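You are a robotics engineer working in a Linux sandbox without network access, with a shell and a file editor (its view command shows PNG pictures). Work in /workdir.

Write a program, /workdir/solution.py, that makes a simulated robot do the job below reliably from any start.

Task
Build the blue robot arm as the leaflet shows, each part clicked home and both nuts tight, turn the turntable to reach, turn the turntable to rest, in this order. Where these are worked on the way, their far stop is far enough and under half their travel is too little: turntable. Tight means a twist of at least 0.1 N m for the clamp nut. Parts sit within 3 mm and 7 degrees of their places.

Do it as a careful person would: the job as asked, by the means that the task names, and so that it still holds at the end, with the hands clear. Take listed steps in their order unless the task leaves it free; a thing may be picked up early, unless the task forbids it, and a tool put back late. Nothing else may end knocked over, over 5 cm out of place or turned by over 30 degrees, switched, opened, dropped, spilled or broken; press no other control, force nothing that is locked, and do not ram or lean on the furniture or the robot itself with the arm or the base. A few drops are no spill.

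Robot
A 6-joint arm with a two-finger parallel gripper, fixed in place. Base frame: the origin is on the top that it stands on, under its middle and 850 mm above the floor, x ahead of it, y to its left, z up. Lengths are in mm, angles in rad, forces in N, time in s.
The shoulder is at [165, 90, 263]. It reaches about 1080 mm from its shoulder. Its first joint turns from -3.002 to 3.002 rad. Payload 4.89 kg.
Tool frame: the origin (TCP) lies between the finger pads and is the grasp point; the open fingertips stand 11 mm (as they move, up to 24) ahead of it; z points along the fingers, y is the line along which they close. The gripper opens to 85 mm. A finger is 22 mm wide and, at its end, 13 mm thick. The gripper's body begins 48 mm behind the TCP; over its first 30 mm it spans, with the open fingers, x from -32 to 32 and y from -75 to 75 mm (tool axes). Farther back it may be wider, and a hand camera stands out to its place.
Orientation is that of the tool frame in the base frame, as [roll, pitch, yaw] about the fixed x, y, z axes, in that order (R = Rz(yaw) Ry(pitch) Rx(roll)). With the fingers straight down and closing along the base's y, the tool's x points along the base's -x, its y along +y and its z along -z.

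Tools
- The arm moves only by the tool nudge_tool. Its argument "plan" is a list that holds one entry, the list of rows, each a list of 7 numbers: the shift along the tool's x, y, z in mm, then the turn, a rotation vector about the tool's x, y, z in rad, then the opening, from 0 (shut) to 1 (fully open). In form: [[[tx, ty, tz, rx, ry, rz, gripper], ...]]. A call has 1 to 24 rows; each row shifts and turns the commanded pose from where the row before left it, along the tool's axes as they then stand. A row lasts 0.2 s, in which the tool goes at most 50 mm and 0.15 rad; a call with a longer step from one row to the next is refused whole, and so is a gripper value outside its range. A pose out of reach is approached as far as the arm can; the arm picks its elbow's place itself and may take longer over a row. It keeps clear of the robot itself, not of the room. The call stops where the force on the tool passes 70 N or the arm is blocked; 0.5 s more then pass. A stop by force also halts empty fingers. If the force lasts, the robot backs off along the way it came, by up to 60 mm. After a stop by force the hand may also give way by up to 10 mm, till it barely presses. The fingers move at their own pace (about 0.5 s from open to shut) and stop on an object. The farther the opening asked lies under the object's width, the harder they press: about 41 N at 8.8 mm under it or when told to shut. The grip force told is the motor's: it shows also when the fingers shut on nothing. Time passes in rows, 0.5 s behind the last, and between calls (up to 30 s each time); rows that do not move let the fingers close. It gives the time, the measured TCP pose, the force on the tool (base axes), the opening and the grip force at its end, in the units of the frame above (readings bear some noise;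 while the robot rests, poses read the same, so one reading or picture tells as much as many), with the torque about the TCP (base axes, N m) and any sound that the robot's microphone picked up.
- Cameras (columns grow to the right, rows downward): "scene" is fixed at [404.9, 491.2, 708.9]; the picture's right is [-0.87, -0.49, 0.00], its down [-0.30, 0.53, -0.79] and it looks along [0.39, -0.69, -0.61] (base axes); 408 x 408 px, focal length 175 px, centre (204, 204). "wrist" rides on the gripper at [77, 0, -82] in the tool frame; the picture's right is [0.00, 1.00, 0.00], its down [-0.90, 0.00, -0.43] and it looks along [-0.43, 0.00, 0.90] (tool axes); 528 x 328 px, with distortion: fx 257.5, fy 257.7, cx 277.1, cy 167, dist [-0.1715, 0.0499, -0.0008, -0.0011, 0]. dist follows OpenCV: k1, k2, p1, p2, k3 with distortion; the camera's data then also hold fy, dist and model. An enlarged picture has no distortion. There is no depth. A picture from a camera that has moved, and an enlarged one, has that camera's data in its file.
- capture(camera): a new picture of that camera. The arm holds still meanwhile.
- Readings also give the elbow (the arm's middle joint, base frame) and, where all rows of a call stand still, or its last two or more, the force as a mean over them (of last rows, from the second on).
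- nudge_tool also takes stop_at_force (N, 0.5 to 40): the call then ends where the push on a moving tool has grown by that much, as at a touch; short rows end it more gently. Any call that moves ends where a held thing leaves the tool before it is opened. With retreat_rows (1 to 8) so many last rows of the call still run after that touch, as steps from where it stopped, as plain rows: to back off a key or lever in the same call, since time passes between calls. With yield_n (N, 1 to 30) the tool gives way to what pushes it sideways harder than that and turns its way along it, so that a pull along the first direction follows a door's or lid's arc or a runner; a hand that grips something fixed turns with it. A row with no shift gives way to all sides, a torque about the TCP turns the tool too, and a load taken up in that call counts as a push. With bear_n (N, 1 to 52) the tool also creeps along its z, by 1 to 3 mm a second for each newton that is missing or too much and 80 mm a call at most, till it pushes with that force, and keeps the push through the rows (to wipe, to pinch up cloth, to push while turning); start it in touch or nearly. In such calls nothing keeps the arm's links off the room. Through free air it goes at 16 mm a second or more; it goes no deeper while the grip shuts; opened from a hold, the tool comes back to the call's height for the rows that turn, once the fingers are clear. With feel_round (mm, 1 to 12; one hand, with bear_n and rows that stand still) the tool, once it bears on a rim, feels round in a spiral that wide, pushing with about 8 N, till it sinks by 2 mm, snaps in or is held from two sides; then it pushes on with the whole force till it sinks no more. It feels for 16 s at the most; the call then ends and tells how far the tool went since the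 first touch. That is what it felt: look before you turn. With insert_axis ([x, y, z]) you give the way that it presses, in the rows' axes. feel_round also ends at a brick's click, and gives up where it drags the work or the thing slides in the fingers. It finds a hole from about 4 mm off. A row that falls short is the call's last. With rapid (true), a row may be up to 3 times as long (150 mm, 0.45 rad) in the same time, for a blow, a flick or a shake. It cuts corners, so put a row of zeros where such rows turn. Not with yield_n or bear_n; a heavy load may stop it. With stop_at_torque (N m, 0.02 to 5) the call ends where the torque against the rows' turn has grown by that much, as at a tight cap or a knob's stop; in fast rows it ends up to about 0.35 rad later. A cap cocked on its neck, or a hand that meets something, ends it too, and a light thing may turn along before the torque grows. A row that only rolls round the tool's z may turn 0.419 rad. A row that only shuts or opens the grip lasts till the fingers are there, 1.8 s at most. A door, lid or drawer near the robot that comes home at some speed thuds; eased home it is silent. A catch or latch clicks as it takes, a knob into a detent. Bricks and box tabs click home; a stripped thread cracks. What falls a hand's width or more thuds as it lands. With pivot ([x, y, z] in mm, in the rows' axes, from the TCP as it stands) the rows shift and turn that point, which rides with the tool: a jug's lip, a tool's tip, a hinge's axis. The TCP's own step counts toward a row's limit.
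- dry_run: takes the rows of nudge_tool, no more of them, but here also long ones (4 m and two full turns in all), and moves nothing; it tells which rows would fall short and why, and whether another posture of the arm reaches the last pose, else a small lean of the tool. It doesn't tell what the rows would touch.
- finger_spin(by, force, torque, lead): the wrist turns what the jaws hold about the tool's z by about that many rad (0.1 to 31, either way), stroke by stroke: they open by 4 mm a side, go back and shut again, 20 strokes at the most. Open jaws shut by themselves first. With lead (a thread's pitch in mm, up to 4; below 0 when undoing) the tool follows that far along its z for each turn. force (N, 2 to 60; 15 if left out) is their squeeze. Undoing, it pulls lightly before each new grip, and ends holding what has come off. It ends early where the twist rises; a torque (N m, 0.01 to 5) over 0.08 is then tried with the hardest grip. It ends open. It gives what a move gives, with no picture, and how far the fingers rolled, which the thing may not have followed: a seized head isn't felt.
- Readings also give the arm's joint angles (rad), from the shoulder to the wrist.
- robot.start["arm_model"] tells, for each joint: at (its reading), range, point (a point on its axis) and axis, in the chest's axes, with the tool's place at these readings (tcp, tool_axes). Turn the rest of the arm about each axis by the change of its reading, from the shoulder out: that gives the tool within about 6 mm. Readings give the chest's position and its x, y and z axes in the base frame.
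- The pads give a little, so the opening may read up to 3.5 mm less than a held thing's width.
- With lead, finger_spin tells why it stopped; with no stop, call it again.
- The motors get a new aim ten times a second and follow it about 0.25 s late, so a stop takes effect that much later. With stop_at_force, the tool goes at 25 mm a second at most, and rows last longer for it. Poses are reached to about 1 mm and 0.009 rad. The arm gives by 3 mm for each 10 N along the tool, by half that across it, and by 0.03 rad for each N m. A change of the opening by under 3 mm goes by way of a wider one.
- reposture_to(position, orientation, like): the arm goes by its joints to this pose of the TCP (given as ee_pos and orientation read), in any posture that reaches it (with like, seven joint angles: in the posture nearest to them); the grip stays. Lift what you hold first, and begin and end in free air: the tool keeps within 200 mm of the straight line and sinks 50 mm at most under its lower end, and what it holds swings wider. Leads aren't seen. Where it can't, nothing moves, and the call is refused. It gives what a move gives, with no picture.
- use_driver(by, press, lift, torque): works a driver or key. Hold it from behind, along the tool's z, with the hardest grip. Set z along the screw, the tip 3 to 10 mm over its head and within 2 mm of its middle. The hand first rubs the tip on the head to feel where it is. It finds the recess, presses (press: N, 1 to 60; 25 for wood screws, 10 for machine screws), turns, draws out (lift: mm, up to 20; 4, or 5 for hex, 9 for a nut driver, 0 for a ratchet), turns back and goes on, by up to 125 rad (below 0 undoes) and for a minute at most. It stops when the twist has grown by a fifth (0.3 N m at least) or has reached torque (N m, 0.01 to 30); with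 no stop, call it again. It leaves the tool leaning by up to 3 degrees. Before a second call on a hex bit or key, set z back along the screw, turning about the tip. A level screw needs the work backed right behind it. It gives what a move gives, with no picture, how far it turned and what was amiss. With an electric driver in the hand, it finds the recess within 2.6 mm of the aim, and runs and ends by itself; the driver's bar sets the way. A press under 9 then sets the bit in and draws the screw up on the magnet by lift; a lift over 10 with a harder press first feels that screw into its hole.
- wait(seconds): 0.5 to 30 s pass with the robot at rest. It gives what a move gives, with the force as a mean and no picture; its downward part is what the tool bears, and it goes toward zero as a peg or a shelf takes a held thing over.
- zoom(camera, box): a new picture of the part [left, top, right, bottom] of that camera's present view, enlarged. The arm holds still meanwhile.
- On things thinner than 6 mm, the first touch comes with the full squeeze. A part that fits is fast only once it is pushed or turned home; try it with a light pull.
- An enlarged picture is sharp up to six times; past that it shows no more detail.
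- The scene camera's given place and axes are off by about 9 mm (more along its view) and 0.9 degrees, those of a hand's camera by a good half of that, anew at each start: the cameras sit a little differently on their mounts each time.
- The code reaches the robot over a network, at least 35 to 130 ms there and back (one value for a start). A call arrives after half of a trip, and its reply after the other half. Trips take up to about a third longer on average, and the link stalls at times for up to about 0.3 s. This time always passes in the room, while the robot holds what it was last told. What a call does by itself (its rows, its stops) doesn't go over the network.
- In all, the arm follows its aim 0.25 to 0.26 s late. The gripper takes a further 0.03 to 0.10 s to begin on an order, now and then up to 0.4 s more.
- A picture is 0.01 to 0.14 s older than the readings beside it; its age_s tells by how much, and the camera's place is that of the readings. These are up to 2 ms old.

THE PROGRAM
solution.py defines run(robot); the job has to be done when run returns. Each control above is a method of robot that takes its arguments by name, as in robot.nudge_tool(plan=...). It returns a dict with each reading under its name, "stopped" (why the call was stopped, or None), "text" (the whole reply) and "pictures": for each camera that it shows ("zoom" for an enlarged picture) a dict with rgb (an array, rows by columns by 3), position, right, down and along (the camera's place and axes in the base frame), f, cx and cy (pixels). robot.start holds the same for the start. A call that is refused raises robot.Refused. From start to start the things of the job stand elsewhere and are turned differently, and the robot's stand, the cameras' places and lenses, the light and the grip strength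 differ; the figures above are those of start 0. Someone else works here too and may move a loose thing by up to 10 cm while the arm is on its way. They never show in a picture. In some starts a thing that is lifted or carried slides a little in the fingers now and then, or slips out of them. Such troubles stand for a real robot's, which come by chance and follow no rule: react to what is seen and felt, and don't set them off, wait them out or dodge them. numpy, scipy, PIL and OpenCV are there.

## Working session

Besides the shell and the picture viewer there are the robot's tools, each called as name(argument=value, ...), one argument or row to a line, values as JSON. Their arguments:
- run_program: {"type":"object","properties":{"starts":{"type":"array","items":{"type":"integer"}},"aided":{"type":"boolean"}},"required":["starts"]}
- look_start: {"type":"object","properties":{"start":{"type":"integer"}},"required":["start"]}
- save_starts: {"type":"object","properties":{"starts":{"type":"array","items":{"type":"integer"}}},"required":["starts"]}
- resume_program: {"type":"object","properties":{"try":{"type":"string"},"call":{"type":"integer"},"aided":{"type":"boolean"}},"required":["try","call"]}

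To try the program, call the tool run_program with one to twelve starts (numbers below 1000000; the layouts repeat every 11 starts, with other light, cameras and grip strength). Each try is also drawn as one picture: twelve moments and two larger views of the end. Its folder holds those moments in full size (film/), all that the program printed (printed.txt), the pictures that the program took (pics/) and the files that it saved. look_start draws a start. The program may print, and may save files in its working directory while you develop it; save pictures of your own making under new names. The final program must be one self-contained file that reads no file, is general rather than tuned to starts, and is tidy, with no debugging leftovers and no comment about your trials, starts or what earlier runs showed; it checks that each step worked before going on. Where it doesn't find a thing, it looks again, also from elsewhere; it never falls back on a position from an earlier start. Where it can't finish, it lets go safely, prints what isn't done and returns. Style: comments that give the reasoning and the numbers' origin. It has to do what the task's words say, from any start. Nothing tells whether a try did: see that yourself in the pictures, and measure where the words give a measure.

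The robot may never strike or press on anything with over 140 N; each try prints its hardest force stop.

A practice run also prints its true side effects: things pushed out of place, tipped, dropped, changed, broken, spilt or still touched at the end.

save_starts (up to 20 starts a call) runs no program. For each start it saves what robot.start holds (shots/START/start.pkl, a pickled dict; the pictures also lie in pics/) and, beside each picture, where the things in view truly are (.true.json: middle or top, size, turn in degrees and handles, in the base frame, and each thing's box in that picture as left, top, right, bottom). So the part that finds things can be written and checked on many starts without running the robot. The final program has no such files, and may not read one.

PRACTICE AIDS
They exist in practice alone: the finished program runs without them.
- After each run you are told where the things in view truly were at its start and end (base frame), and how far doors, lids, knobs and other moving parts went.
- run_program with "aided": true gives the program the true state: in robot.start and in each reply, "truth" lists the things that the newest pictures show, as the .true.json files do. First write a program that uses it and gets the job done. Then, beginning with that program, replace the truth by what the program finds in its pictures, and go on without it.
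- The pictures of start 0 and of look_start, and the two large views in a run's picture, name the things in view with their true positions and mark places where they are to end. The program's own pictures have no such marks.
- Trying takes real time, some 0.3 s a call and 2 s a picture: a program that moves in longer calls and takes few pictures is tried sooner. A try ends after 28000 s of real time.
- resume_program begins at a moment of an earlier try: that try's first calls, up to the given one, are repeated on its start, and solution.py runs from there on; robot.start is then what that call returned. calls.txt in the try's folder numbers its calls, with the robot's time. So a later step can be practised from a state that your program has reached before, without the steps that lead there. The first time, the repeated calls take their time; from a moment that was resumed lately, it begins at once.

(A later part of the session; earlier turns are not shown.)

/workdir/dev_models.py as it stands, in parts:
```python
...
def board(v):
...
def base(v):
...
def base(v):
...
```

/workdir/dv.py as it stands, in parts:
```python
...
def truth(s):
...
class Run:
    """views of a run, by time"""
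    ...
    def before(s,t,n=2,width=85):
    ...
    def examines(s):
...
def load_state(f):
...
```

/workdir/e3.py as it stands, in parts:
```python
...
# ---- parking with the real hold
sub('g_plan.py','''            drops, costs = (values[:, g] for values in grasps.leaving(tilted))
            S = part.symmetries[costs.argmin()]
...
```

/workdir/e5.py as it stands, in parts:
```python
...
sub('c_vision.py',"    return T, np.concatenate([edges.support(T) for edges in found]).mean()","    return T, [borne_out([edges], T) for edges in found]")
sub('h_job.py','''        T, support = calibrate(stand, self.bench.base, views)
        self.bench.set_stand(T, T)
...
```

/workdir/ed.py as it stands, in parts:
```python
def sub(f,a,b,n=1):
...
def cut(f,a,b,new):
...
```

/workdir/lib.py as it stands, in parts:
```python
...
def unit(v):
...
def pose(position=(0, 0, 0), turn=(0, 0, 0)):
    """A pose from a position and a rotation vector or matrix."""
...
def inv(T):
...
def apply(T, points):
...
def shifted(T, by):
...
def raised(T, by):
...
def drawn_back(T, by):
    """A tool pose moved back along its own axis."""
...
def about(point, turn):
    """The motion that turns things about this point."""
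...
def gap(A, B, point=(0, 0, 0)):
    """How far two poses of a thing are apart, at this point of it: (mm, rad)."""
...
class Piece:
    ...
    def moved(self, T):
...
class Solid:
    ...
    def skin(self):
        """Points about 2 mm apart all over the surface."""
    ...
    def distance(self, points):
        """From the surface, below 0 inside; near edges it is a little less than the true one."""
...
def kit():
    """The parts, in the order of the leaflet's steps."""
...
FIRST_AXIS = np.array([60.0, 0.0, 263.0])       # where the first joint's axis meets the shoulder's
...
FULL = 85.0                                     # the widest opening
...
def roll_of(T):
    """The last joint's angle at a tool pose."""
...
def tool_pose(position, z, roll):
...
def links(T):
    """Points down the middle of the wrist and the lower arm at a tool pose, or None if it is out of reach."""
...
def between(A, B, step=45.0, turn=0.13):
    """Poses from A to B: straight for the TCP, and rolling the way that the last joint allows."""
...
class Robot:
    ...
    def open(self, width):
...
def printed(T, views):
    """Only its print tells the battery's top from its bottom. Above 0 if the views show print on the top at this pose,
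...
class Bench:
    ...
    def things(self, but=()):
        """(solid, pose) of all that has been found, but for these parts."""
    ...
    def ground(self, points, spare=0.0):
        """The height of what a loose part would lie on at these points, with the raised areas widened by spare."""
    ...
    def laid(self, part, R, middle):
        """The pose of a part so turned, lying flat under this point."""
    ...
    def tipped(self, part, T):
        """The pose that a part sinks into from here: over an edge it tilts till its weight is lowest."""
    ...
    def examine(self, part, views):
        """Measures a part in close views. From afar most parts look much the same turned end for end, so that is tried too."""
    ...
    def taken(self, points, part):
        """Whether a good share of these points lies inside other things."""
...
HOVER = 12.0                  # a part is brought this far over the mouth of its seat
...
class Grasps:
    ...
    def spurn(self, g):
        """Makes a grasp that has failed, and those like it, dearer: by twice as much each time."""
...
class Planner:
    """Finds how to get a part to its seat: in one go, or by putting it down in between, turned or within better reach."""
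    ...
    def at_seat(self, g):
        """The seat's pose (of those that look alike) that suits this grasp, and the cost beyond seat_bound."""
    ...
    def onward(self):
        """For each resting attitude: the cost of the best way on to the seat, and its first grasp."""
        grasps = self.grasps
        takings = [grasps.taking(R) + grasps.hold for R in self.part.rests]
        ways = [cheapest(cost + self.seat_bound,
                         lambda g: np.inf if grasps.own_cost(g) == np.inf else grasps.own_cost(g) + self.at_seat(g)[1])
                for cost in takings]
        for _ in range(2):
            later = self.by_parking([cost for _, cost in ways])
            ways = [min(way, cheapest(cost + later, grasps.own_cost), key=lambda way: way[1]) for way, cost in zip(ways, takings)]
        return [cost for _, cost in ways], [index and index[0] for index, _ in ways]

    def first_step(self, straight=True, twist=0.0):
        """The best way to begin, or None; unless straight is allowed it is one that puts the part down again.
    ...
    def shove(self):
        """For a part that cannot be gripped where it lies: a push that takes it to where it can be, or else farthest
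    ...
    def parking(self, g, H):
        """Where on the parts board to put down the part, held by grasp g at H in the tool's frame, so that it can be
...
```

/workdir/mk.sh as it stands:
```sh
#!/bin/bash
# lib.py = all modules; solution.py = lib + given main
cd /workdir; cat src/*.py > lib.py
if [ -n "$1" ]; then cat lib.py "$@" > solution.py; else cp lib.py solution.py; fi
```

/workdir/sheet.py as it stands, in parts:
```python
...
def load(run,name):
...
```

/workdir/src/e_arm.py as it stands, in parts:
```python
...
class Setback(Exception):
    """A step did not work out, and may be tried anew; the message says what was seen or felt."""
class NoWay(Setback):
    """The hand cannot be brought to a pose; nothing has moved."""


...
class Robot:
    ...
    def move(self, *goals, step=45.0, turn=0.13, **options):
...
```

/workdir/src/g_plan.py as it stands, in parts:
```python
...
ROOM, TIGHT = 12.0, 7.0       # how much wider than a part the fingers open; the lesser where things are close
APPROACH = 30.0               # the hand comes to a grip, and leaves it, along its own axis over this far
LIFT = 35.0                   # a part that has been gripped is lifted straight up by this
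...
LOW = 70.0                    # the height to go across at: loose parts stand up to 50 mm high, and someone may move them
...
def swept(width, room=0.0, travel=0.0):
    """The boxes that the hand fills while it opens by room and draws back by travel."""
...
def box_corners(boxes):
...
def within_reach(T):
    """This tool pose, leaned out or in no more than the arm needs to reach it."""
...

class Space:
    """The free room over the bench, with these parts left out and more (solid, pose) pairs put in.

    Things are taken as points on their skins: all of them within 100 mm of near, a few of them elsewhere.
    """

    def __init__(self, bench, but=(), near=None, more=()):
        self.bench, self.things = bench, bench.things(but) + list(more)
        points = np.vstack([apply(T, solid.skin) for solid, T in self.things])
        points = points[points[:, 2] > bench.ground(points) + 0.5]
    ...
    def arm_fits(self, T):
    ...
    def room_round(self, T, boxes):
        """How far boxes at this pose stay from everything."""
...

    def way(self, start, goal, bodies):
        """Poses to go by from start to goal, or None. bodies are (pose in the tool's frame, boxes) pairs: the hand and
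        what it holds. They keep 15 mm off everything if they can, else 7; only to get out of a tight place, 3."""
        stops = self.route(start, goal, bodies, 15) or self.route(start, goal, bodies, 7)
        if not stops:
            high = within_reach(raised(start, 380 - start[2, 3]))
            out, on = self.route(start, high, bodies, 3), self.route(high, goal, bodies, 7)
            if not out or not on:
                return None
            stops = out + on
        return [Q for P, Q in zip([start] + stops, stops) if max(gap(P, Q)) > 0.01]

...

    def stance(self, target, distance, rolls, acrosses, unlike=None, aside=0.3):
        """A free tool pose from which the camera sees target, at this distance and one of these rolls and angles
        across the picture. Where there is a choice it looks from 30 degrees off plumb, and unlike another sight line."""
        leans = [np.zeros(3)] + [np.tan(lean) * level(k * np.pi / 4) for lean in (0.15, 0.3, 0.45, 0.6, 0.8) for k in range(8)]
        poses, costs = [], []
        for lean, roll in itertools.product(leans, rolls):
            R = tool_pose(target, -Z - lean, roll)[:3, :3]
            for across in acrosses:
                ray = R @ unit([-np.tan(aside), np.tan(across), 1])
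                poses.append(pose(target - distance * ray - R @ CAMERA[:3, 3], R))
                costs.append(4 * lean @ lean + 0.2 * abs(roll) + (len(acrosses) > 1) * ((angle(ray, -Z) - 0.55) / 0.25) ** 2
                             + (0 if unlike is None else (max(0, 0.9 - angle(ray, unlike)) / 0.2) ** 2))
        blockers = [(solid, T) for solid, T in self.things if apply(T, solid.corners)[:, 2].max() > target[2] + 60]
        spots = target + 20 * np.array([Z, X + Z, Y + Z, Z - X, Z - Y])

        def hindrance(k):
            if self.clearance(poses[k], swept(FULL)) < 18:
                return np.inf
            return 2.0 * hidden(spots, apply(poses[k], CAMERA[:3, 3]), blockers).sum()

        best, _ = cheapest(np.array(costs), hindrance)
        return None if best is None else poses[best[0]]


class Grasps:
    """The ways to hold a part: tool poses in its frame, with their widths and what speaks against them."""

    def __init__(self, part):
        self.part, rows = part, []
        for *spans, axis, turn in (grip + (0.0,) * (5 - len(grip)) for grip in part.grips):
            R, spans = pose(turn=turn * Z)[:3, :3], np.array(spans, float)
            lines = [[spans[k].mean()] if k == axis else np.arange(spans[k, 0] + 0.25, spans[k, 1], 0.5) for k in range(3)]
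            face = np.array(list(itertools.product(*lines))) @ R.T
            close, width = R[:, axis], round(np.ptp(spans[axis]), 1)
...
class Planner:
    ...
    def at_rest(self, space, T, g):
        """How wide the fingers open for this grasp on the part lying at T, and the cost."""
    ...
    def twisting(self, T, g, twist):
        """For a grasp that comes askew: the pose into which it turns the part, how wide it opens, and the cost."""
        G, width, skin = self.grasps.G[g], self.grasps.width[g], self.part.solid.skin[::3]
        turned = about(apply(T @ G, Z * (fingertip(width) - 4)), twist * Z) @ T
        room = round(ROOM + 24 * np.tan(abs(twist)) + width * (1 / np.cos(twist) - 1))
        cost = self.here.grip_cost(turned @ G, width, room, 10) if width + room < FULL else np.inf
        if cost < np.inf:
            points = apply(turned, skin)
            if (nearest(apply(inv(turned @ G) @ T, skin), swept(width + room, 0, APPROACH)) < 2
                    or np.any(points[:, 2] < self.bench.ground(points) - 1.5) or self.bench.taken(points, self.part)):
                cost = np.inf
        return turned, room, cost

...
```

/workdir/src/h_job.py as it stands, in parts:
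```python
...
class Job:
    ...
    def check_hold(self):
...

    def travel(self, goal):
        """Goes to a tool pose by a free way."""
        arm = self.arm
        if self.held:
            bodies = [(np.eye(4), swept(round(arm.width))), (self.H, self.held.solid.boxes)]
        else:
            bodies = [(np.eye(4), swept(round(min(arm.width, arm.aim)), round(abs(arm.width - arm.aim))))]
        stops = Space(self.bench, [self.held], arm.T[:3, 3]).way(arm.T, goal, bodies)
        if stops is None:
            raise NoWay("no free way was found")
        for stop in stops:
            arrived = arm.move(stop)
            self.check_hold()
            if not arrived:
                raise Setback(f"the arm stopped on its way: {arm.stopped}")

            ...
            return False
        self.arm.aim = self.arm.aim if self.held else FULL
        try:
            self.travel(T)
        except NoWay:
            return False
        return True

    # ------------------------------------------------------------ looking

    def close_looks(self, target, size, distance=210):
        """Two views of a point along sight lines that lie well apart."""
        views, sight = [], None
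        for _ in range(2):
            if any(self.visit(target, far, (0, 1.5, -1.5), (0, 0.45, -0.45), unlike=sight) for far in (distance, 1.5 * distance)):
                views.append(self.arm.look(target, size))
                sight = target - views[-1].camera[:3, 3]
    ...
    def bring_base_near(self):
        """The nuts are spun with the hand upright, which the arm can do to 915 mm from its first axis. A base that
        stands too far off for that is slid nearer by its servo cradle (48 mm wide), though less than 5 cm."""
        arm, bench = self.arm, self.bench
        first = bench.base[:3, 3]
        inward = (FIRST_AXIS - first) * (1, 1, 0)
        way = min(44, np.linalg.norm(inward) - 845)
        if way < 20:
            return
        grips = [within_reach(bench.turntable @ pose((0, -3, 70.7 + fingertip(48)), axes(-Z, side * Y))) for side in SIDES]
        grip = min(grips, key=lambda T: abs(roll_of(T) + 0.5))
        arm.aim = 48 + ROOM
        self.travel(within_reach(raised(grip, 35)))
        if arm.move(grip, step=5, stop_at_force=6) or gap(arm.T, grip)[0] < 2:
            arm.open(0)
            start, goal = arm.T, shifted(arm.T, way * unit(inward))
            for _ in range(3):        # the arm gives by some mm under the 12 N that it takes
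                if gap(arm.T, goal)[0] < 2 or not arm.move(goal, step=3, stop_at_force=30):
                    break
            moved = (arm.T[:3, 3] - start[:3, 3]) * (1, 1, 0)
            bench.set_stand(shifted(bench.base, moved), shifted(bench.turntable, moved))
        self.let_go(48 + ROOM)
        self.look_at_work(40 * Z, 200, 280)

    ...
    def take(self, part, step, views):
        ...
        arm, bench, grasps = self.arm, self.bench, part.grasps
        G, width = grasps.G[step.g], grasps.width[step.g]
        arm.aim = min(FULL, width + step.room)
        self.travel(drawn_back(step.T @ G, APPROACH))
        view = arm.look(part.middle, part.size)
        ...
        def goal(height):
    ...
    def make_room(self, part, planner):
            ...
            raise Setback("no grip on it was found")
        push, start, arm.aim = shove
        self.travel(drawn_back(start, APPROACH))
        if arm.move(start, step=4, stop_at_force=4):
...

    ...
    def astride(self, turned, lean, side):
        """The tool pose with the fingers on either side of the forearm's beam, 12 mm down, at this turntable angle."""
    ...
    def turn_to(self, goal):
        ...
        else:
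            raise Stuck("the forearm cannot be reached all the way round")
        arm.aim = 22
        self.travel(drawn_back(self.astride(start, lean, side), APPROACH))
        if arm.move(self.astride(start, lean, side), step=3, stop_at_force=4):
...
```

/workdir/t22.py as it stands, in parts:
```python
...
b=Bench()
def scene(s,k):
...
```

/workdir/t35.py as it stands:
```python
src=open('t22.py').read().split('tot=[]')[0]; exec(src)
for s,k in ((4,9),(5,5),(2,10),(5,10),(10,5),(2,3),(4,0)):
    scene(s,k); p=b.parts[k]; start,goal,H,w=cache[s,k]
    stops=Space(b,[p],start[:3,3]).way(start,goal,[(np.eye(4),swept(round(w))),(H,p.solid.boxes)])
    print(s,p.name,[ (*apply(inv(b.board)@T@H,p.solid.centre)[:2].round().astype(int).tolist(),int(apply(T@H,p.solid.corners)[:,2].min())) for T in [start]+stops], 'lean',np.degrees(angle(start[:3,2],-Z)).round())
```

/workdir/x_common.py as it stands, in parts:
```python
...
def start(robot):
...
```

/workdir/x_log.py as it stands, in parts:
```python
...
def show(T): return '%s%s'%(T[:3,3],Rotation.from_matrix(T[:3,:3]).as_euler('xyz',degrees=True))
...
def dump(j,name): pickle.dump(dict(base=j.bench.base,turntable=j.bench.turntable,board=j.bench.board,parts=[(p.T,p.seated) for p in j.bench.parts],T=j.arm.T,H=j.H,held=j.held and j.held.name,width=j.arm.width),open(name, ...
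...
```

```bash
cd /workdir && python3 - <<'E'
from ed import *
cut('g_plan.py','    def way(self, start, goal, bodies):','    def stance(','')
sub('g_plan.py','''class Grasps:
''','''class Course:
    """Finds ways through a space for the hand and what it holds, given as (pose in the tool's frame, boxes) pairs."""

    def __init__(self, space, bodies):
        self.space, self.bench, self.bodies = space, space.bench, bodies

    def room(self, T):
        return min(self.space.room_round(T @ H, boxes) for H, boxes in self.bodies) if self.space.arm_fits(T) else 0.0

    def lowest(self, T):
        return min(apply(T @ H, box_corners(boxes))[:, 2].min() for H, boxes in self.bodies)

    def checker(self, ends, margin):
        """A test of whether a way through some poses keeps this margin, but for near its ends, which may not do so."""
        ends = [(T[:3, 3], 0.7 * self.room(T)) for T in ends]

        def wanted(T):
            return min([margin] + [own + 0.01 * margin * np.linalg.norm(T[:3, 3] - end) for end, own in ends])

        return lambda *stops: all(links(T) is not None and self.room(T) >= wanted(T)
                                  for A, B in zip(stops, stops[1:]) for T in between(A, B, 25, 0.15))

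    def way(self, start, goal):
        """Poses to go by from start to goal, or None. They keep 15 mm off everything if they can, else 7; and only to
        get out of a tight place, 3."""
        def legs():
            for margin in (15, 7):
                for first in filter(None, (self.low_leg(start, goal, margin), [start])):
                    yield first, self.route(first[-1], goal, margin)
            high = within_reach(raised(start, 380 - start[2, 3]))
            yield self.route(start, high, 3), self.route(high, goal, 7)

        stops = next((first + rest for first, rest in legs() if first and rest), None)
        return stops and [Q for P, Q in zip([start] + stops, stops) if max(gap(P, Q)) > 0.01]

    def low_leg(self, start, goal, margin):
        """The first stretch for a part that has been picked up. The board lies 4 cm from the bench's edge, and a part
        that slips bounces about as far as it falls: so it leaves the edge straight, and goes as low as it can."""
        if len(self.bodies) == 1 or self.lowest(start) > LOW - 10 or gap(start, goal)[0] < 40:
            return []

        def inward(T):
            return apply(inv(self.bench.board), T[:3, 3])[1]

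        inner = shifted(start, max(0, min(50, inward(goal)) - inward(start)) * self.bench.board[:3, 1])
        track = [start, inner] + list(itertools.takewhile(lambda T: inward(T) < 110, between(inner, goal, 70, 0.6)))
        clear, best = self.checker([start], margin), []
        all_seen = all(part.T is not None for part in self.bench.parts)
        for height in np.linspace(max(self.lowest(start), LIFT), LOW, 4) if all_seen else [LOW]:
            leg = [start]
            for T in track:
                T = within_reach(raised(T, height - self.lowest(T)))
                if self.room(T) <= margin or not clear(leg[-1], T):
                    break
                leg.append(T)
            best = max(best, leg[1:], key=len)
        return best

    def route(self, start, goal, margin):
        """A way that keeps this margin: up, across at a safe height and down."""
        clear = self.checker([start, goal], margin)
        hang = max(T[2, 3] - self.lowest(T) for T in (start, goal))
        low = LOW + hang
        if (min(start[2, 3], goal[2, 3]) > low or gap(start, goal)[0] < 40) and clear(start, goal):
            return [goal]
        detour = apply(self.bench.base, (-200, -240, 0))
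        for height in sorted({low, max(low, start[2, 3], goal[2, 3]), max(low, 200), 290 + hang}):
            for up, down in itertools.product(*(itertools.islice(self.exits(T, height, clear), 3) for T in (start, goal))):
                A, B = up[-1], down[-1]
                middle = within_reach(tool_pose(detour + height * Z, A[:3, 2] + B[:3, 2] - Z, (roll_of(A) + roll_of(B)) / 2))
                for via in ([], [middle]):
                    if clear(A, *via, B):
                        return up + via + down[::-1] + [goal]
        return None

    def exits(self, T, height, clear):
        """Ways from a pose up to this height: straight, or first out from under whatever is over it. Where a lift has
        led into a nook, they begin from where the hand came in."""
        front, inward = -self.bench.base[:3, 1], unit((FIRST_AXIS - T[:3, 3]) * (1, 1, 0))
        sideways = [30 * Z + way for way in (40 * front, 100 * front, 200 * front, 100 * inward, -100 * inward)]
        for first, away in itertools.product((T, drawn_back(raised(T, -LIFT), APPROACH)), [0 * Z, -80 * T[:3, 2]] + sideways):
            out = within_reach(shifted(first, away))
            top = within_reach(raised(out, max(0, height - out[2, 3])))
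            if clear(T, first, out, top):
                yield [first, out, top]


class Grasps:
''')
sub('h_job.py','Space(self.bench, [self.held], arm.T[:3, 3]).way(arm.T, goal, bodies)','Course(Space(self.bench, [self.held], arm.T[:3, 3]), bodies).way(arm.T, goal)')
for f in ('t22.py','t35.py'):
    s=open(f).read(); s=s.replace("Space(b,[p],start[:3,3]).way(start,goal,[(np.eye(4),swept(round(w))),(H,p.solid.boxes)])","Course(Space(b,[p],start[:3,3]),[(np.eye(4),swept(round(w))),(H,p.solid.boxes)]).way(start,goal)"); open(f,'w').write(s)
E
./mk.sh; python3 t22.py 0 1 2 3 4 5 6 7 8 9 10; python3 t35.py; nproc
```

```text
0 tops 47.0 board in base [-161. -199.] -0.0 | 0.2/5 0.1/4 0.3/4 0.3/5 0.1/4 0.2/9 0.7/2 1.5/5 1.1/6 1.6/9 3.2/5 3.1/4 3.3/6 4.9/6 
1 tops 49.0 board in base [-158. -201.] 0.0 | 0.5/5 0.1/6 0.3/3 0.2/7 0.6/5 0.3/5 0.2/9 1.4/4 1.1/7 1.5/7 2.6/4 3.0/5 2.7/6 1.8/7 
2 tops 47.0 board in base [-157. -201.] 0.0 | 0.3/6 0.0/3 0.3/3 2.1/6 0.5/5 1.5/7 0.4/7 1.1/6 2.5/4 1.5/6 3.7/3 2.6/6 3.0/5 5.5/5 
3 tops 50.0 board in base [-160. -200.] -0.0 | 0.2/5 0.1/5 0.3/6 0.4/3 0.6/5 0.2/8 0.1/5 1.7/4 2.0/6 2.0/6 1.3/8 3.1/5 2.4/6 3.7/3 
4 tops 47.0 board in base [-159. -200.] -0.0 | 0.6/9 0.1/3 0.9/6 0.3/5 0.5/6 1.1/6 0.1/4 1.2/6 1.0/6 0.6/7 2.1/6 2.2/6 2.9/5 2.1/8 
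5 tops 49.0 board in base [-159. -200.] -0.0 | 0.0/6 0.0/5 0.3/4 - 0.1/3 1.7/7 0.8/5 1.3/6 1.2/6 1.5/9 3.7/3 2.9/6 2.9/7 3.9/8 
6 tops 47.0 board in base [-185. -198.] 1.0 | 0.6/6 0.1/4 0.3/4 0.4/3 0.1/5 0.1/6 0.4/6 1.2/8 1.0/7 1.2/8 3.6/4 3.0/5 3.1/6 3.4/4 
7 tops 47.0 board in base [-228. -210.] 3.0 | 0.8/7 0.0/6 0.3/3 0.4/5 0.6/5 0.2/7 0.4/3 0.7/7 1.9/7 1.5/8 3.1/5 2.3/7 3.0/6 4.9/7 
8 tops 46.0 board in base [-159. -199.] -0.0 | 0.1/4 0.1/5 0.3/3 0.6/7 0.7/5 0.0/7 0.0/3 1.5/3 2.3/5 0.9/9 2.2/7 3.3/4 6.4/3 5.1/5 
9 tops 46.0 board in base [-159. -200.] -0.0 | 0.9/6 0.1/8 0.6/6 0.4/3 0.1/3 0.4/7 0.2/6 1.5/5 2.0/6 1.5/9 3.5/4 2.7/4 2.6/7 6.5/5 
10 tops 47.0 board in base [-160. -200.] -0.0 | 0.2/5 0.0/5 0.3/3 0.4/4 0.1/4 0.7/7 3.3/3 1.3/7 2.2/4 2.0/5 3.3/4 2.7/5 - 0.0/6 
[ 1.43  5.45 83.53  0.64]
4 forearm [(-79, -123, 35), (-79, 50, 35), (-75, 40, 35), (-62, 27, 35), (-44, 12, 35), (-29, 2, 35), (-20, 0, 35), (-20, 0, 28)] lean 60.0
5 right clamp nut [(149, -100, 34), (149, -100, 58), (149, 5, 58), (86, 5, 58), (23, 3, 58), (-39, 2, 58), (-100, 0, 58), (-100, 0, 28)] lean 0.0
2 claw plate [(120, 65, 43), (120, 25, 73), (2, 171, 341), (2, 171, 261)] lean 0.0
5 claw plate [(82, 71, 43), (83, 31, 73), (2, 169, 341), (2, 169, 261)] lean 0.0
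10 right clamp nut [(-243, -64, 34), (-243, -64, 58), (-243, 8, 58), (-185, 10, 60), (-129, 13, 61), (-74, 17, 59), (-19, 22, 58), (-19, 22, 28)] lean 15.0
2 clamp bar [(-263, -106, 34), (-263, -106, 70), (-263, 50, 70), (-203, 74, 70), (-143, 98, 70), (158, 216, 195), (158, 216, 115)] lean 0.0
4 battery pack [(342, -54, 35), (342, -54, 58), (342, 19, 58), (275, 19, 58), (208, 19, 58), (141, 19, 58), (74, 20, 58), (7, 20, 58), (-60, 20, 58), (-60, 20, 28)] lean 30.0
2
```

```bash
cd /workdir && cat > t36.py <<'E'
from dv import *
names={p.name for p in kit()}|{'clamp nut','claw finger'}
for s in range(11):
    base,board,Ts=pickle.load(open('scene%d.pkl'%s,'rb'))
    out=[]
    for t in truth(s):
        c=apply(inv(board),t['centre'])
        if t['name'] not in names and abs(c[0])<650 and -200<c[1]<330 and -30<c[2]<200 and t['name'] not in('turntable','robot arm base','plywood parts board'): out.append('%s%s%s'%(t['name'],c.round().astype(int),np.array(t.get('size',0)).round().astype(int)))
    print(s,'; '.join(out))
E
python3 t36.py
```

```text
0 
1 
2 
3 
4 
5 
6 
7 
8 
9 
10 
```

```bash
cd /workdir && sed -i 's/abs(c\[0\])<650 and -200<c\[1\]<330 and -30<c\[2\]<200/abs(c[0])<900 and -200<c[1]<460 and -30<c[2]<150/' t36.py && python3 t36.py | cut -c1-600; cat > t37.py <<'E'
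src=open('t22.py').read().split('cache=')[0]; exec(src)
# Monte Carlo: late parts lying under or near the overhang: plan, way in, way out. usage seed seconds
rng=np.random.default_rng(int(sys.argv[1])); T_END=time.time()+float(sys.argv[2])
stat=collections.Counter(); os.makedirs('mc3',exist_ok=True)
def plan(p):
    pl=Planner(b,p)
    return pl,next(filter(None,(pl.first_step(True,t) for t in (0,.35,-.35,.7,-.7))),None)
def solve(p):
    log=[]; gr=p.grasps; gr.hold=gr.hold0.copy() if hasattr(gr,'hold0') else gr.hold; gr.hold0=gr.hold.copy(); gr.failures[:]=0
    sp=Space(b); S=next((S for far in (210,315) if (S:=sp.stance(p.middle,far,(0,1.5,-1.5),(0,.45,-.45))) is not None),None)
    if S is None: return ['no look']
    home=tool_pose(apply(b.base,(-200,-240,350)),-Z,0)
    if Course(Space(b,[],S[:3,3]),[(np.eye(4),swept(FULL))]).way(home,S) is None: log.append('no way to look')
    for n in range(8):
        pl,st=plan(p)
        if not st:
            sh=pl.shove()
            if sh is None: return log+['NO PLAN']
            if Course(Space(b,[],S[:3,3]),[(np.eye(4),swept(sh[2],85-sh[2]))]).way(S,drawn_back(sh[1],APPROACH)) is None: return log+['NO WAY TO SHOVE']
            p.T=b.tipped(p,shifted(p.T,sh[0])); log.append('shove'); continue
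        G,w=gr.G[st.g],gr.width[st.g]; o=round(min(85,w+st.room))
        if Course(Space(b,[],S[:3,3]),[(np.eye(4),swept(o,85-o))]).way(S,drawn_back(st.T@G,APPROACH)) is None: log.append('no way in'); gr.spurn(st.g); continue
        if st.twist: p.T=st.T; log.append('twist'); continue
        start=raised(st.T@G,LIFT); H=inv(G)
        if st.straight: goal=raised(pl.at_seat(st.g)[0]@G,p.depth+HOVER)
        else:
            pk=pl.parking(st.g,H)
            goal=raised(pk[0]@G,20) if pk else home
        if Course(Space(b,[p],start[:3,3]),[(np.eye(4),swept(round(w))),(H,p.solid.boxes)]).way(start,goal) is None: log.append('no way out'); gr.spurn(st.g); continue
        return log+['ok']
    return log+['GAVE UP']
while time.time()<T_END:
    s=rng.integers(11); k=rng.integers(10,14); p=b.parts[k]; scene(s,k)
    w=np.array(p.steadiness)**2; R0=p.rests[0] if rng.random()<.6 else p.rests[rng.choice(len(w),p=w/w.sum())]
    at=apply(b.base,(rng.uniform(-290,-60),rng.uniform(-100,50),0))
    if b.ground(at)>20: continue
    T=b.tipped(p,b.laid(p,pose(turn=Z*rng.uniform(0,7))[:3,:3]@R0,at)); pts=apply(T,p.solid.skin[::3])
    if pts[:,2].min()>12 or any(so.distance(apply(inv(P),pts[pts[:,2]>11])).min(initial=9)<0.5 for so,P in b.things([p])): continue
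    p.T=T; t0=time.time(); log=solve(p); stat[log[-1],len(log)>1]+=1
    if log!=['ok']:
        print(s,p.name,apply(inv(b.base)@T,p.solid.centre).round(0),log,'%.0fs'%(time.time()-t0),flush=True)
        if log[-1]!='ok': pickle.dump((s,k,T),open('mc3/%d_%d_%d.pkl'%(s,k,rng.integers(1e5)),'wb'))
print(stat)
E
export OMP_NUM_THREADS=1 OPENBLAS_NUM_THREADS=1; (timeout 550 python3 t37.py 1 400 > o1.txt 2>&1 &  timeout 550 python3 t37.py 2 400 > o2.txt 2>&1; wait); cat o1.txt o2.txt
```

```text
0 
1 
2 
3 
4 
5 
6 
7 
8 
9 
10 
0 claw servo [-64.  44.  16.] ['NO PLAN'] 66s
3 claw servo [-79. -94.   6.] ['shove', 'ok'] 21s
6 blue claw finger [-142.   28.    6.] ['no way to look', 'shove', 'ok'] 26s
9 claw servo [-88. -29.  25.] ['twist', 'ok'] 24s
3 green claw finger [-144.  -43.    6.] ['shove', 'ok'] 11s
4 green claw finger [-91.  -5.  16.] ['twist', 'ok'] 22s
7 claw servo [-245.   49.    6.] ['shove', 'ok'] 15s
10 claw servo [-110.  -56.   12.] ['shove', 'ok'] 19s
1 blue claw finger [-68. -40.  16.] ['shove', 'no way in', 'no way in', 'no way in', 'no way in', 'no way in', 'no way in', 'no way in', 'GAVE UP'] 59s
0 blue claw finger [-142.  -43.    6.] ['no way in', 'ok'] 11s
7 green claw finger [-176.   46.    6.] ['twist', 'ok'] 7s
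8 claw servo [-95.  -9.  16.] ['shove', 'ok'] 25s
Counter({('ok', False): 20, ('ok', True): 10, ('NO PLAN', False): 1, ('GAVE UP', True): 1})
9 claw servo [-103.  -86.    6.] ['shove', 'ok'] 25s
5 blue claw finger [-85.  -8.  16.] ['shove', 'ok'] 40s
5 claw plate [-84.  25.  21.] ['shove', 'ok'] 34s
6 blue claw finger [-132.  -17.   11.] ['twist', 'ok'] 14s
2 green claw finger [-81.  44.  16.] ['NO PLAN'] 85s
9 blue claw finger [-147.  -42.    6.] ['twist', 'ok'] 9s
8 claw servo [-87. -16.  16.] ['shove', 'ok'] 39s
10 green claw finger [-140.   43.    6.] ['twist', 'no way in', 'no way in', 'no way in', 'no way in', 'no way in', 'no way in', 'no way in', 'GAVE UP'] 35s
Counter({('ok', False): 26, ('ok', True): 6, ('NO PLAN', False): 1, ('GAVE UP', True): 1})
```

```bash
cd /workdir && ls mc3; cat > t38.py <<'E'
exec(open('t37.py').read().split('while time.time()')[0].replace('int(sys.argv[1])','0').replace('float(sys.argv[2])','0'))
for f in sys.argv[1:]:
    s,k,T=pickle.load(open(f,'rb')); scene(s,k); p=b.parts[k]; p.T=T
    while True:
        pl,st=plan(p)
        if not st: p.T=b.tipped(p,shifted(p.T,pl.shove()[0])); continue
        if st.twist: p.T=st.T; continue
        break
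    gr=p.grasps; G,w=gr.G[st.g],gr.width[st.g]; o=round(min(85,w+st.room)); A=drawn_back(st.T@G,APPROACH)
    print(f,apply(inv(b.base),p.middle),show(inv(b.base)@A),(inv(b.base)@A)[:3,2],st.cost,o)
    for bx in (swept(o,85-o),swept(o)):
        c=Course(Space(b,[],A[:3,3]),[(np.eye(4),bx)])
        home=tool_pose(apply(b.base,(-200,-240,350)),-Z,0)
        print(c.room(A),[c.way(home,A) is not None]+[c.route(home,A,m) is not None for m in (15,7,3)],[round(float(c.room(drawn_back(A,d)))) for d in range(0,150,20)])
E
python3 t38.py mc3/1_13* mc3/10_12*
```

```text
0_11_29314.pkl
10_12_42254.pkl
1_13_52562.pkl
2_12_68158.pkl
Still running in the background as job /tmp/bash_jobs.1000/a1a0ed80c219 (pid 3938).
```

```bash
cd /workdir && kill -- -$(cat /tmp/bash_jobs.1000/a1a0ed80c219/pid); python3 - <<'E'
s=open('t38.py').read().replace('while True:','for _ in range(2):').replace("        break\n","        break\n    print('twist',st and st.twist,flush=True)\n")
open('t38.py','w').write(s)
E
timeout 200 python3 -u t38.py mc3/1_13* mc3/10_12*
```

```text
twist 0
mc3/1_13_52562.pkl [-89.34 -18.62  15.75] [-119.3   -1.    59.8] [180.   45.  138.5] [ 0.53 -0.47 -0.71] 14.74433182568681 21
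13.362683 [False, False, False, False] [13, 20, 20, 20, 20, 20, 20, 20]
13.362683 [True, False, True, True] [13, 20, 20, 20, 20, 20, 20, 20]
twist 0.35
mc3/10_12_42254.pkl [-140.25   42.76    5.95] [-135.2   14.9   50. ] [180.  -45.   86.6] [ 0.04  0.71 -0.71] 14.190106868797846 30
10.5528755 [False, False, False, False] [11, 0, 0, 0, 0, 0, 16, 20]
11.470892 [True, False, True, True] [11, 0, 0, 0, 0, 0, 16, 20]
```

```bash
cd /workdir && python3 - <<'E'
from ed import *
cut('h_job.py','    def travel(self, goal):','    # ------------------------------------------------------------ looking','''    def travel(self, goal, opening=None):
        """Goes to a tool pose by a free way. An empty hand takes a narrower opening first, a wider one on arrival."""
        arm = self.arm
        opening = arm.aim if self.held or opening is None else min(FULL, opening)
        if opening < arm.aim:
            arm.open(opening)
        bodies = [(np.eye(4), swept(round(arm.width)))] + ([(self.H, self.held.solid.boxes)] if self.held else [])
        stops = Course(Space(self.bench, [self.held], arm.T[:3, 3]), bodies).way(arm.T, goal)
        if stops is None:
            raise NoWay("no free way was found")
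        for stop in stops:
            arrived = arm.move(stop)
            self.check_hold()
            if not arrived:
                raise Setback(f"the arm stopped on its way: {arm.stopped}")
        if opening > arm.aim:
            arm.open(opening)

    def visit(self, target, distance, rolls=(0,), acrosses=(0,), **wishes):
        """Brings the camera before a point; tells whether there is a free place for it and a way there."""
        T = Space(self.bench).stance(target, distance, rolls, acrosses, **wishes)
        if T is not None:
            with contextlib.suppress(NoWay):
                self.travel(T, FULL)
                return True
        return False

''')
sub('h_job.py','''        arm.aim = 48 + ROOM
        self.travel(within_reach(raised(grip, 35)))''','''        self.travel(within_reach(raised(grip, APPROACH)), 48 + ROOM)''')
sub('h_job.py','''        arm.aim = min(FULL, width + step.room)
        self.travel(drawn_back(step.T @ G, APPROACH))''','''        self.travel(drawn_back(step.T @ G, APPROACH), width + step.room)''')
sub('h_job.py','''        push, start, arm.aim = shove
        self.travel(drawn_back(start, APPROACH))''','''        push, start, opening = shove
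        self.travel(drawn_back(start, APPROACH), opening)''')
sub('h_job.py','''        arm.aim = 22
        self.travel(drawn_back(self.astride(start, lean, side), APPROACH))''','''        self.travel(drawn_back(self.astride(start, lean, side), APPROACH), 22)''')
sub('h_job.py','raised(grip, APPROACH)','raised(grip, 35)')
sub('g_plan.py','''or self.bench.taken(points, self.part)):
                cost = np.inf''','''or self.bench.taken(points, self.part)
                    or self.at_rest(self.here, turned, g)[1] == np.inf):
                cost = np.inf''')
sub('e_arm.py','The hand cannot be brought to a pose; nothing has moved.','No free way to a pose has been found.')
s=open('t37.py').read().replace('swept(sh[2],85-sh[2])','swept(sh[2])').replace('swept(o,85-o)','swept(o)'); open('t37.py','w').write(s)
E
./mk.sh; grep -n "\.aim" src/*.py; export OMP_NUM_THREADS=1 OPENBLAS_NUM_THREADS=1; rm mc3/*; (timeout 550 python3 t37.py 1 400 > o1.txt 2>&1 &  timeout 550 python3 t37.py 2 400 > o2.txt 2>&1; wait); cat o1.txt o2.txt
```

```text
src/e_arm.py:113:        self.aim = FULL                   # the opening that is asked for
src/e_arm.py:146:            rows.append([*map(float, step[:3, 3]), *map(float, rotvec(step)), float(np.clip(self.aim / FULL, 0, 1))])
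src/e_arm.py:174:        self.aim = width
src/h_job.py:33:        opening = arm.aim if self.held or opening is None else min(FULL, opening)
src/h_job.py:34:        if opening < arm.aim:
src/h_job.py:45:        if opening > arm.aim:
src/h_job.py:410:            arm.aim = width + 8                       # as the call leaves the fingers
src/h_job.py:509:        elif arm.aim < arm.width:
0 claw servo [-64.  44.  16.] ['NO PLAN'] 48s
3 claw servo [-79. -94.   6.] ['shove', 'ok'] 14s
6 blue claw finger [-142.   28.    6.] ['no way to look', 'shove', 'ok'] 22s
9 claw servo [-88. -29.  25.] ['twist', 'ok'] 23s
3 green claw finger [-144.  -43.    6.] ['shove', 'ok'] 9s
4 green claw finger [-91.  -5.  16.] ['twist', 'ok'] 17s
7 claw servo [-245.   49.    6.] ['shove', 'ok'] 14s
10 claw servo [-110.  -56.   12.] ['shove', 'ok'] 15s
1 blue claw finger [-68. -40.  16.] ['shove', 'ok'] 16s
9 blue claw finger [-66.  -6.  16.] ['shove', 'ok'] 38s
10 green claw finger [-176.   46.    6.] ['twist', 'ok'] 11s
8 claw servo [-254.   43.    6.] ['twist', 'ok'] 14s
7 green claw finger [-125.  -59.    6.] ['shove', 'ok'] 7s
0 blue claw finger [-136.   27.    6.] ['NO WAY TO SHOVE'] 23s
Counter({('ok', False): 28, ('ok', True): 12, ('NO PLAN', False): 1, ('NO WAY TO SHOVE', False): 1})
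9 claw servo [-103.  -86.    6.] ['shove', 'ok'] 21s
5 blue claw finger [-85.  -8.  16.] ['shove', 'ok'] 26s
5 claw plate [-84.  25.  21.] ['shove', 'ok'] 28s
6 blue claw finger [-132.  -17.   11.] ['twist', 'ok'] 14s
2 green claw finger [-81.  44.  16.] ['NO PLAN'] 82s
9 blue claw finger [-147.  -42.    6.] ['twist', 'ok'] 8s
8 claw servo [-87. -16.  16.] ['shove', 'ok'] 34s
10 green claw finger [-140.   43.    6.] ['shove', 'no way out', 'no way out', 'no way out', 'ok'] 31s
0 blue claw finger [-142.  -67.    6.] ['twist', 'ok'] 6s
Counter({('ok', False): 38, ('ok', True): 8, ('NO PLAN', False): 1})
```

```bash
cd /workdir && python3 - <<'E'
from ed import *
sub('g_plan.py','''                if T is not None:
                    return push, T, width
''','''                if T is not None and Course(self.here, [(np.eye(4), swept(width))]).route(drawn_back(T, APPROACH), overhead(T), 7):
                    return push, T, width
''')
sub('g_plan.py','''            high = within_reach(raised(start, 380 - start[2, 3]))
            yield self.route(start, high, 3), self.route(high, goal, 7)
''','''            yield self.route(start, overhead(start), 3), self.route(overhead(start), goal, 7)
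''')
sub('g_plan.py','''class Space:
''','''def overhead(T):
    """A tool pose over this one and above all the work, which stands up to 265 mm high."""
    return within_reach(raised(T, 380 - T[2, 3]))


class Space:
''')
sub('h_job.py','elif arm.aim < arm.width:','elif arm.aim < arm.width - 3:')
E
./mk.sh; grep -h -E "FAKED|SOUGHT" runs/029_*/log.txt | cut -c1-100; grep -l FAKED runs/029_*/log.txt; tail -22 runs/029_start53/log.txt | cut -c1-200; grep -A8 FAKED runs/029_*/log.txt | cut -c1-170 | head -40
```

```text
 129   FAKED BASE
 142   SOUGHT BASE [14.8 93.9  0. ][ 0.   0.  -8.6]
 472   FAKED BASE
 485   SOUGHT BASE [14.1 93.6  0. ][ 0.   0.  -8.8]
1305   SOUGHT BASE [0.8 0.7 0. ][0.  0.  0.2]
1338   SOUGHT BASE [ 0.2 -0.2  0. ][ 0.   0.  -0.1]
1370   SOUGHT BASE [-0.5  0.2  0. ][0.  0.  0.1]
1403   SOUGHT BASE [ 0.5 -0.1  0. ][ 0.   0.  -0.1]
 149   FAKED BASE
 169   SOUGHT BASE [14.6 93.5  0. ][ 0.   0.  -8.6]
 182   FAKED BASE
 200   SOUGHT BASE [14.6 93.5  0. ][ 0.   0.  -8.4]
 324   FAKED BASE
 335   SOUGHT BASE [14.3 93.7  0. ][ 0.   0.  -8.8]
 146   FAKED BASE
 158   SOUGHT BASE [14.7 93.8  0. ][ 0.   0.  -8.5]
 911   FAKED BASE
 926   SOUGHT BASE [13.5 94.1  0. ][ 0.   0.  -8.5]
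runs/029_start43/log.txt
runs/029_start45/log.txt
runs/029_start47/log.txt
runs/029_start48/log.txt
runs/029_start49/log.txt
runs/029_start52/log.txt
runs/029_start53/log.txt
1268   sits battery pack True 0.36 0.36 [-0.2  0.4 -0.1][2.5 0.7 0.2] 
1268   sits control board True 0.41 0.41 [-0.   0.1 -0.4][ 1.   0.6 -0.1] 
1268   sits shoulder servo True 0.27 0.30 [ 0.5 -0.2 -0.6][ 0.5 -0.8  0. ] 
1268   sits clamp bar True 0.44 0.43 [-0.2  0.2  0.3][ 1.6  0.3 -0.4] 
1268   sits left clamp nut True 0.47 0.49 [0.3 0.5 0. ][ 2.9  0.5 -4.1] 
1268   sits right clamp nut True 0.44 0.45 [0.2 0.3 0.2][1.3 0.1 0.1] 
1284   track 0.34 [-0.6  0.   0. ][0.  0.  0.4] angle 0.3 ['o66', 'o67']
1284   sits upper arm False 0.21 0.20 [ 1.1 -0.7 -0.1][-0.1 -0.4 -0.9] 
1284   sits elbow servo False 0.16 0.16 [1.3 1.9 1.2][ 5.1 -2.7  0.3] 
1284   sits servo clip True 0.64 0.64 [ 1.7 -1.4  0.4][-2.6 -2.3 -0.3] 
1284   sits forearm True 0.33 0.34 [-0.3  0.  -1.1][-1.   0.8  0.4] 
1284   sits claw plate True 0.36 0.37 [-0.4 -0.7 -0.6][ 0.4  0.2 -0.6] 
1284   sits claw servo True 0.37 0.39 [-0.5 -0.1  0.5][0.6 1.2 0.2] 
1284   sits green claw finger True 0.39 0.40 [-0.1  0.2  0.1][ 0.6 -0.1  0.2] 
1284   sits blue claw finger True 0.55 0.54 [ 0.  -0.  -0.1][ 0.1  0.1 -0.2] 
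1316      nudge_ {'stop_at_force': 4} [940.5 154.2 243.1] F [-2.2 -1.2  0. ] w22.0 ['stopped in row 7: force']
1330   track 0.41 [-0.4 -1.   0. ][ 0.   0.  -0.2] angle 120.0 ['o68', 'o69']
1330 turned True 120.0
1362      nudge_ {'stop_at_force': 4} [778.1 181.9 243.8] F [-0.2 -3.2  0.2] w22.9 ['stopped in row 4: force']
1372   track 0.34 [-0.5 -0.7  0. ][0.  0.  0.3] angle 0.1 ['o70', 'o71']
1372 turned True 0.1
1377 END rt 1914 cpu 309
runs/029_start43/log.txt: 129   FAKED BASE
runs/029_start43/log.txt- 137   regard 0.13 0.48 drift 0.8 [ 0.8 -0.2  0.5][-0.3  0.3  0. ] 
runs/029_start43/log.txt- 137   track 0.03 [0. 0. 0.][0. 0. 0.] angle 0.0 ['o3']
runs/029_start43/log.txt- 137   track 0.05 [0. 0. 0.][0. 0. 0.] angle 0.0 ['o4']
runs/029_start43/log.txt- 142   track 0.54 [-1.1 -0.   0. ][0.  0.  0.7] angle 0.6 ['o5']
runs/029_start43/log.txt- 142   SOUGHT BASE [14.8 93.9  0. ][ 0.   0.  -8.6]
runs/029_start43/log.txt- 150   regard 0.48 0.49 drift 0.2 [-0.1 -0.   0. ][-0.1 -0.3 -0. ] 
runs/029_start43/log.txt- 150   track 0.45 [0.  0.1 0. ][0. 0. 0.] angle 0.6 ['o6']
runs/029_start43/log.txt- 156      nudge_ {'stop_at_force': 4} h=5.5 F [-0.7 -0.4 -0.4] w30.2 ['stopped in row 5: force']
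--
runs/029_start45/log.txt: 472   FAKED BASE
runs/029_start45/log.txt- 480   regard 0.29 0.68 drift 0.8 [ 0.6 -0.5  0.6][ 0.   0.7 -0.1] 
runs/029_start45/log.txt- 480   track 0.01 [0. 0. 0.][0. 0. 0.] angle -0.6 ['o27']
runs/029_start45/log.txt- 480   track 0.02 [0. 0. 0.][0. 0. 0.] angle -0.6 ['o28']
runs/029_start45/log.txt- 485   track 0.39 [-0.8 -0.2  0. ][ 0.   0.  -0.8] angle -0.8 ['o29']
runs/029_start45/log.txt- 485   SOUGHT BASE [14.1 93.6  0. ][ 0.   0.  -8.8]
runs/029_start45/log.txt- 492   regard 0.63 0.64 drift 0.5 [ 0.  -0.1  0.1][-0.  0. -0.] 
runs/029_start45/log.txt- 492   track 0.48 [0.2 0.2 0. ][0.  0.  0.6] angle -0.2 ['o30']
runs/029_start45/log.txt- 499      nudge_ {'stop_at_force': 4} h=1.3 F [-0.8 -0.1  1.1] w16.1 ['stopped in row 10: force']
--
runs/029_start47/log.txt: 149   FAKED BASE
runs/029_start47/log.txt- 162   regard 0.15 0.32 drift 0.5 [0.5 0.4 0.5][ 0.1 -0.2  0.5] 
runs/029_start47/log.txt- 162   track 0.06 [0. 0. 0.][0. 0. 0.] angle 0.0 ['o3']
runs/029_start47/log.txt- 162   track 0.09 [0. 0. 0.][0. 0. 0.] angle 0.0 ['o4']
runs/029_start47/log.txt- 169   track 0.51 [-1.   0.3  0. ][0. 0. 1.] angle 1.0 ['o5']
runs/029_start47/log.txt- 169   SOUGHT BASE [14.6 93.5  0. ][ 0.   0.  -8.6]
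runs/029_start47/log.txt- 178   regard 0.31 0.33 drift 0.2 [0.  0.1 0.1][-0.  -0.3  0.1] 
runs/029_start47/log.txt- 178   track 0.47 [-0.2  0.4  0. ][0.  0.  0.1] angle 1.0 ['o6']
runs/029_start47/log.txt- 184      nudge_ {'stop_at_force': 4} h=8.7 F [-1.1 -1.1  0.4] w30.0 ['stopped in row 4: force']
--
runs/029_start48/log.txt: 182   FAKED BASE
runs/029_start48/log.txt- 195   regard 0.31 0.39 drift 0.4 [0.1 0.1 0.2][-0.3  0.2  0. ] 
runs/029_start48/log.txt- 195   track 0.10 [0. 0. 0.][0. 0. 0.] angle 0.0 ['o5']
runs/029_start48/log.txt- 195   track 0.09 [0. 0. 0.][0. 0. 0.] angle 0.0 ['o6']
runs/029_start48/log.txt- 200   track 0.47 [-0.9  0.3  0. ][0.  0.  0.7] angle 0.7 ['o7']
runs/029_start48/log.txt- 200   SOUGHT BASE [14.6 93.5  0. ][ 0.   0.  -8.4]
runs/029_start48/log.txt- 208   regard 0.40 0.39 drift 0.4 [-0.2  0.1  0. ][-0.1 -0.1 -0.2] 
runs/029_start48/log.txt- 208   track 0.49 [-0.   0.6  0. ][ 0.   0.  -0.3] angle 0.7 ['o8']
runs/029_start48/log.txt- 214      nudge_ {'stop_at_force': 4} h=5.1 F [ 0.2  0.  -2.8] w30.2 ['stopped in row 5: force']
--
```

```bash
cd /workdir && cat > t39.py <<'E'
from dv import *
r=Run(29,51); b,d=load_state(r.d+'/state0144.pkl'); p=b.parts[0]
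for name,t,sup,T in r.examines():
    if sup>.28 and t<520:
        v=r.before(t); out=[]
        for P in (T,T@about(p.solid.centre,np.pi*X)):
            p.T=P; Q,s=b.examine(p,v); out.append((show(Q),round(s,2),round(printed(Q,v),2)))
        print(t,show(T),out)
E
python3 t39.py; cat x_drop.py; ./mk.sh x_log.py
```

```text
110.0 [619.2 -86.1   7.1] [  0.2 -15.6  80. ] [('[619.2 -86.1   7.1] [  0.3 -15.6  80.2]', np.float64(0.35), np.float32(0.18)), ('[618.8 -86.2   7.2] [  2.2 -15.1  80. ]', np.float64(0.45), np.float32(0.18))]
151.0 [726.7 -78.7  29.7] [ 179.8   -0.1 -118.1] [('[726.7 -78.7  29.8] [ 179.7    0.1 -118.1]', np.float64(0.39), 0), ('[726.7 -78.7  29.8] [ 179.7    0.1 -118. ]', np.float64(0.4), 0)]
171.0 [726.3 -78.8  29.7] [-179.7   -0.3   63. ] [('[726.4 -78.8  29.8] [-179.6   -0.3   63. ]', np.float64(0.44), 0), ('[726.4 -78.8  29.8] [-179.7   -0.2   62.9]', np.float64(0.34), 0)]
229.0 [610.1  -6.6  23. ] [  90.3    0.  -178.7] [('[609.6  15.1  23. ] [ -90.4   -0.1 -178.8]', np.float64(0.45), np.float32(0.06)), ('[609.6  15.1  23. ] [ -90.3   -0.1 -178.9]', np.float64(0.47), np.float32(0.06))]
290.0 [610.3   3.9  29.8] [-179.8    0.1    0.7] [('[610.4   3.9  29.9] [-179.8    0.2    0.6]', np.float64(0.39), 0), ('[610.4   3.9  29.9] [-179.8    0.1    0.5]', np.float64(0.4), 0)]
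340.0 [610.4  -6.5  22.9] [  90.    -0.2 -179.3] [('[610.2  15.2  23. ] [ -90.2   -0.2 -179.3]', np.float64(0.43), np.float32(0.06)), ('[610.2  15.2  23. ] [ -90.3   -0.2 -179.3]', np.float64(0.44), np.float32(0.06))]
393.0 [607.5   9.5  22.9] [  89.7   -0.1 -177.7] [('[606.6  31.3  23. ] [ -90.2   -0.2 -177.7]', np.float64(0.44), np.float32(0.07)), ('[606.6  31.3  23. ] [ -90.3   -0.1 -177.7]', np.float64(0.45), np.float32(0.07))]
453.0 [610.6   4.1  29.8] [179.9  -0.1 -60.8] [('[610.7   4.2  29.9] [179.7   0.1 -60.7]', np.float64(0.42), 0), ('[610.7   4.2  29.9] [179.7   0.1 -60.7]', np.float64(0.43), 0)]
504.0 [610.5  -6.9  22.9] [  90.    -0.1 -179.2] [('[610.2  14.8  23. ] [ -90.3   -0.1 -179.3]', np.float64(0.44), np.float32(0.06)), ('[610.1  14.9  22.9] [ -90.    -0.2 -179.1]', np.float64(0.44), np.float32(0.06))]

# ======== dev stress test: opens the fingers on the way, to exercise the recovery
RNG=[None]; DROPPED=set(); PDROP=0.4
_travel=Job.travel
def true_of(arm,name,cam='scene'):
    r=arm.robot.capture(camera=cam); key=name.split()[-1] if 'nut' in name or 'finger' in name else name
    return [(t['centre'],t.get('yaw'),t.get('tilt')) for t in r.get('truth',[]) if key in t['name']]
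def travel(self,goal):
    arm,p=self.arm,self.held
    if RNG[0] is None: RNG[0]=np.random.default_rng(int(arm.lens['rgb'].sum())+SEED)
    if p and p not in DROPPED:
        DROPPED.add(p)
        if RNG[0].random()<PDROP:
            stops=Space(self.bench,[p],arm.T[:3,3]).route(arm.T,goal,[(np.eye(4),swept(round(arm.width))),(self.H,p.solid.boxes)])
            if stops:
                poses=[T for A,B in zip([arm.T]+stops,stops) for T in between(A,B)]
                k=RNG[0].integers(len(poses))
                arm.follow(poses[:k+1]); at=apply(arm.T@self.H,p.solid.centre)
                arm.open(min(FULL,arm.width+14)); arm.move(raised(arm.T,25)); arm.open(0); arm.call('wait',seconds=1)
                L('  DROP',p.name,'%d/%d'%(k+1,len(poses)),at,'->',true_of(arm,p.name))
                self.check_hold()
    return _travel(self,goal)
Job.travel=travel
SEED=0
def a_nut(s,r,c,name,**k):
    if (name=='finger_spin' and ('rose' in r['text'] or k['force']>20)) or 'stop_at_torque' in k:
        L('     NUT',k.get('torque',k.get('stop_at_torque')),[t for t in true_of(s,'clamp nut','wrist') if t[0][2]>90 and np.hypot(*(np.array(t[0])-s.T[:3,3])[:2])<9])
wrapm(Robot,'call',after=a_nut)
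```

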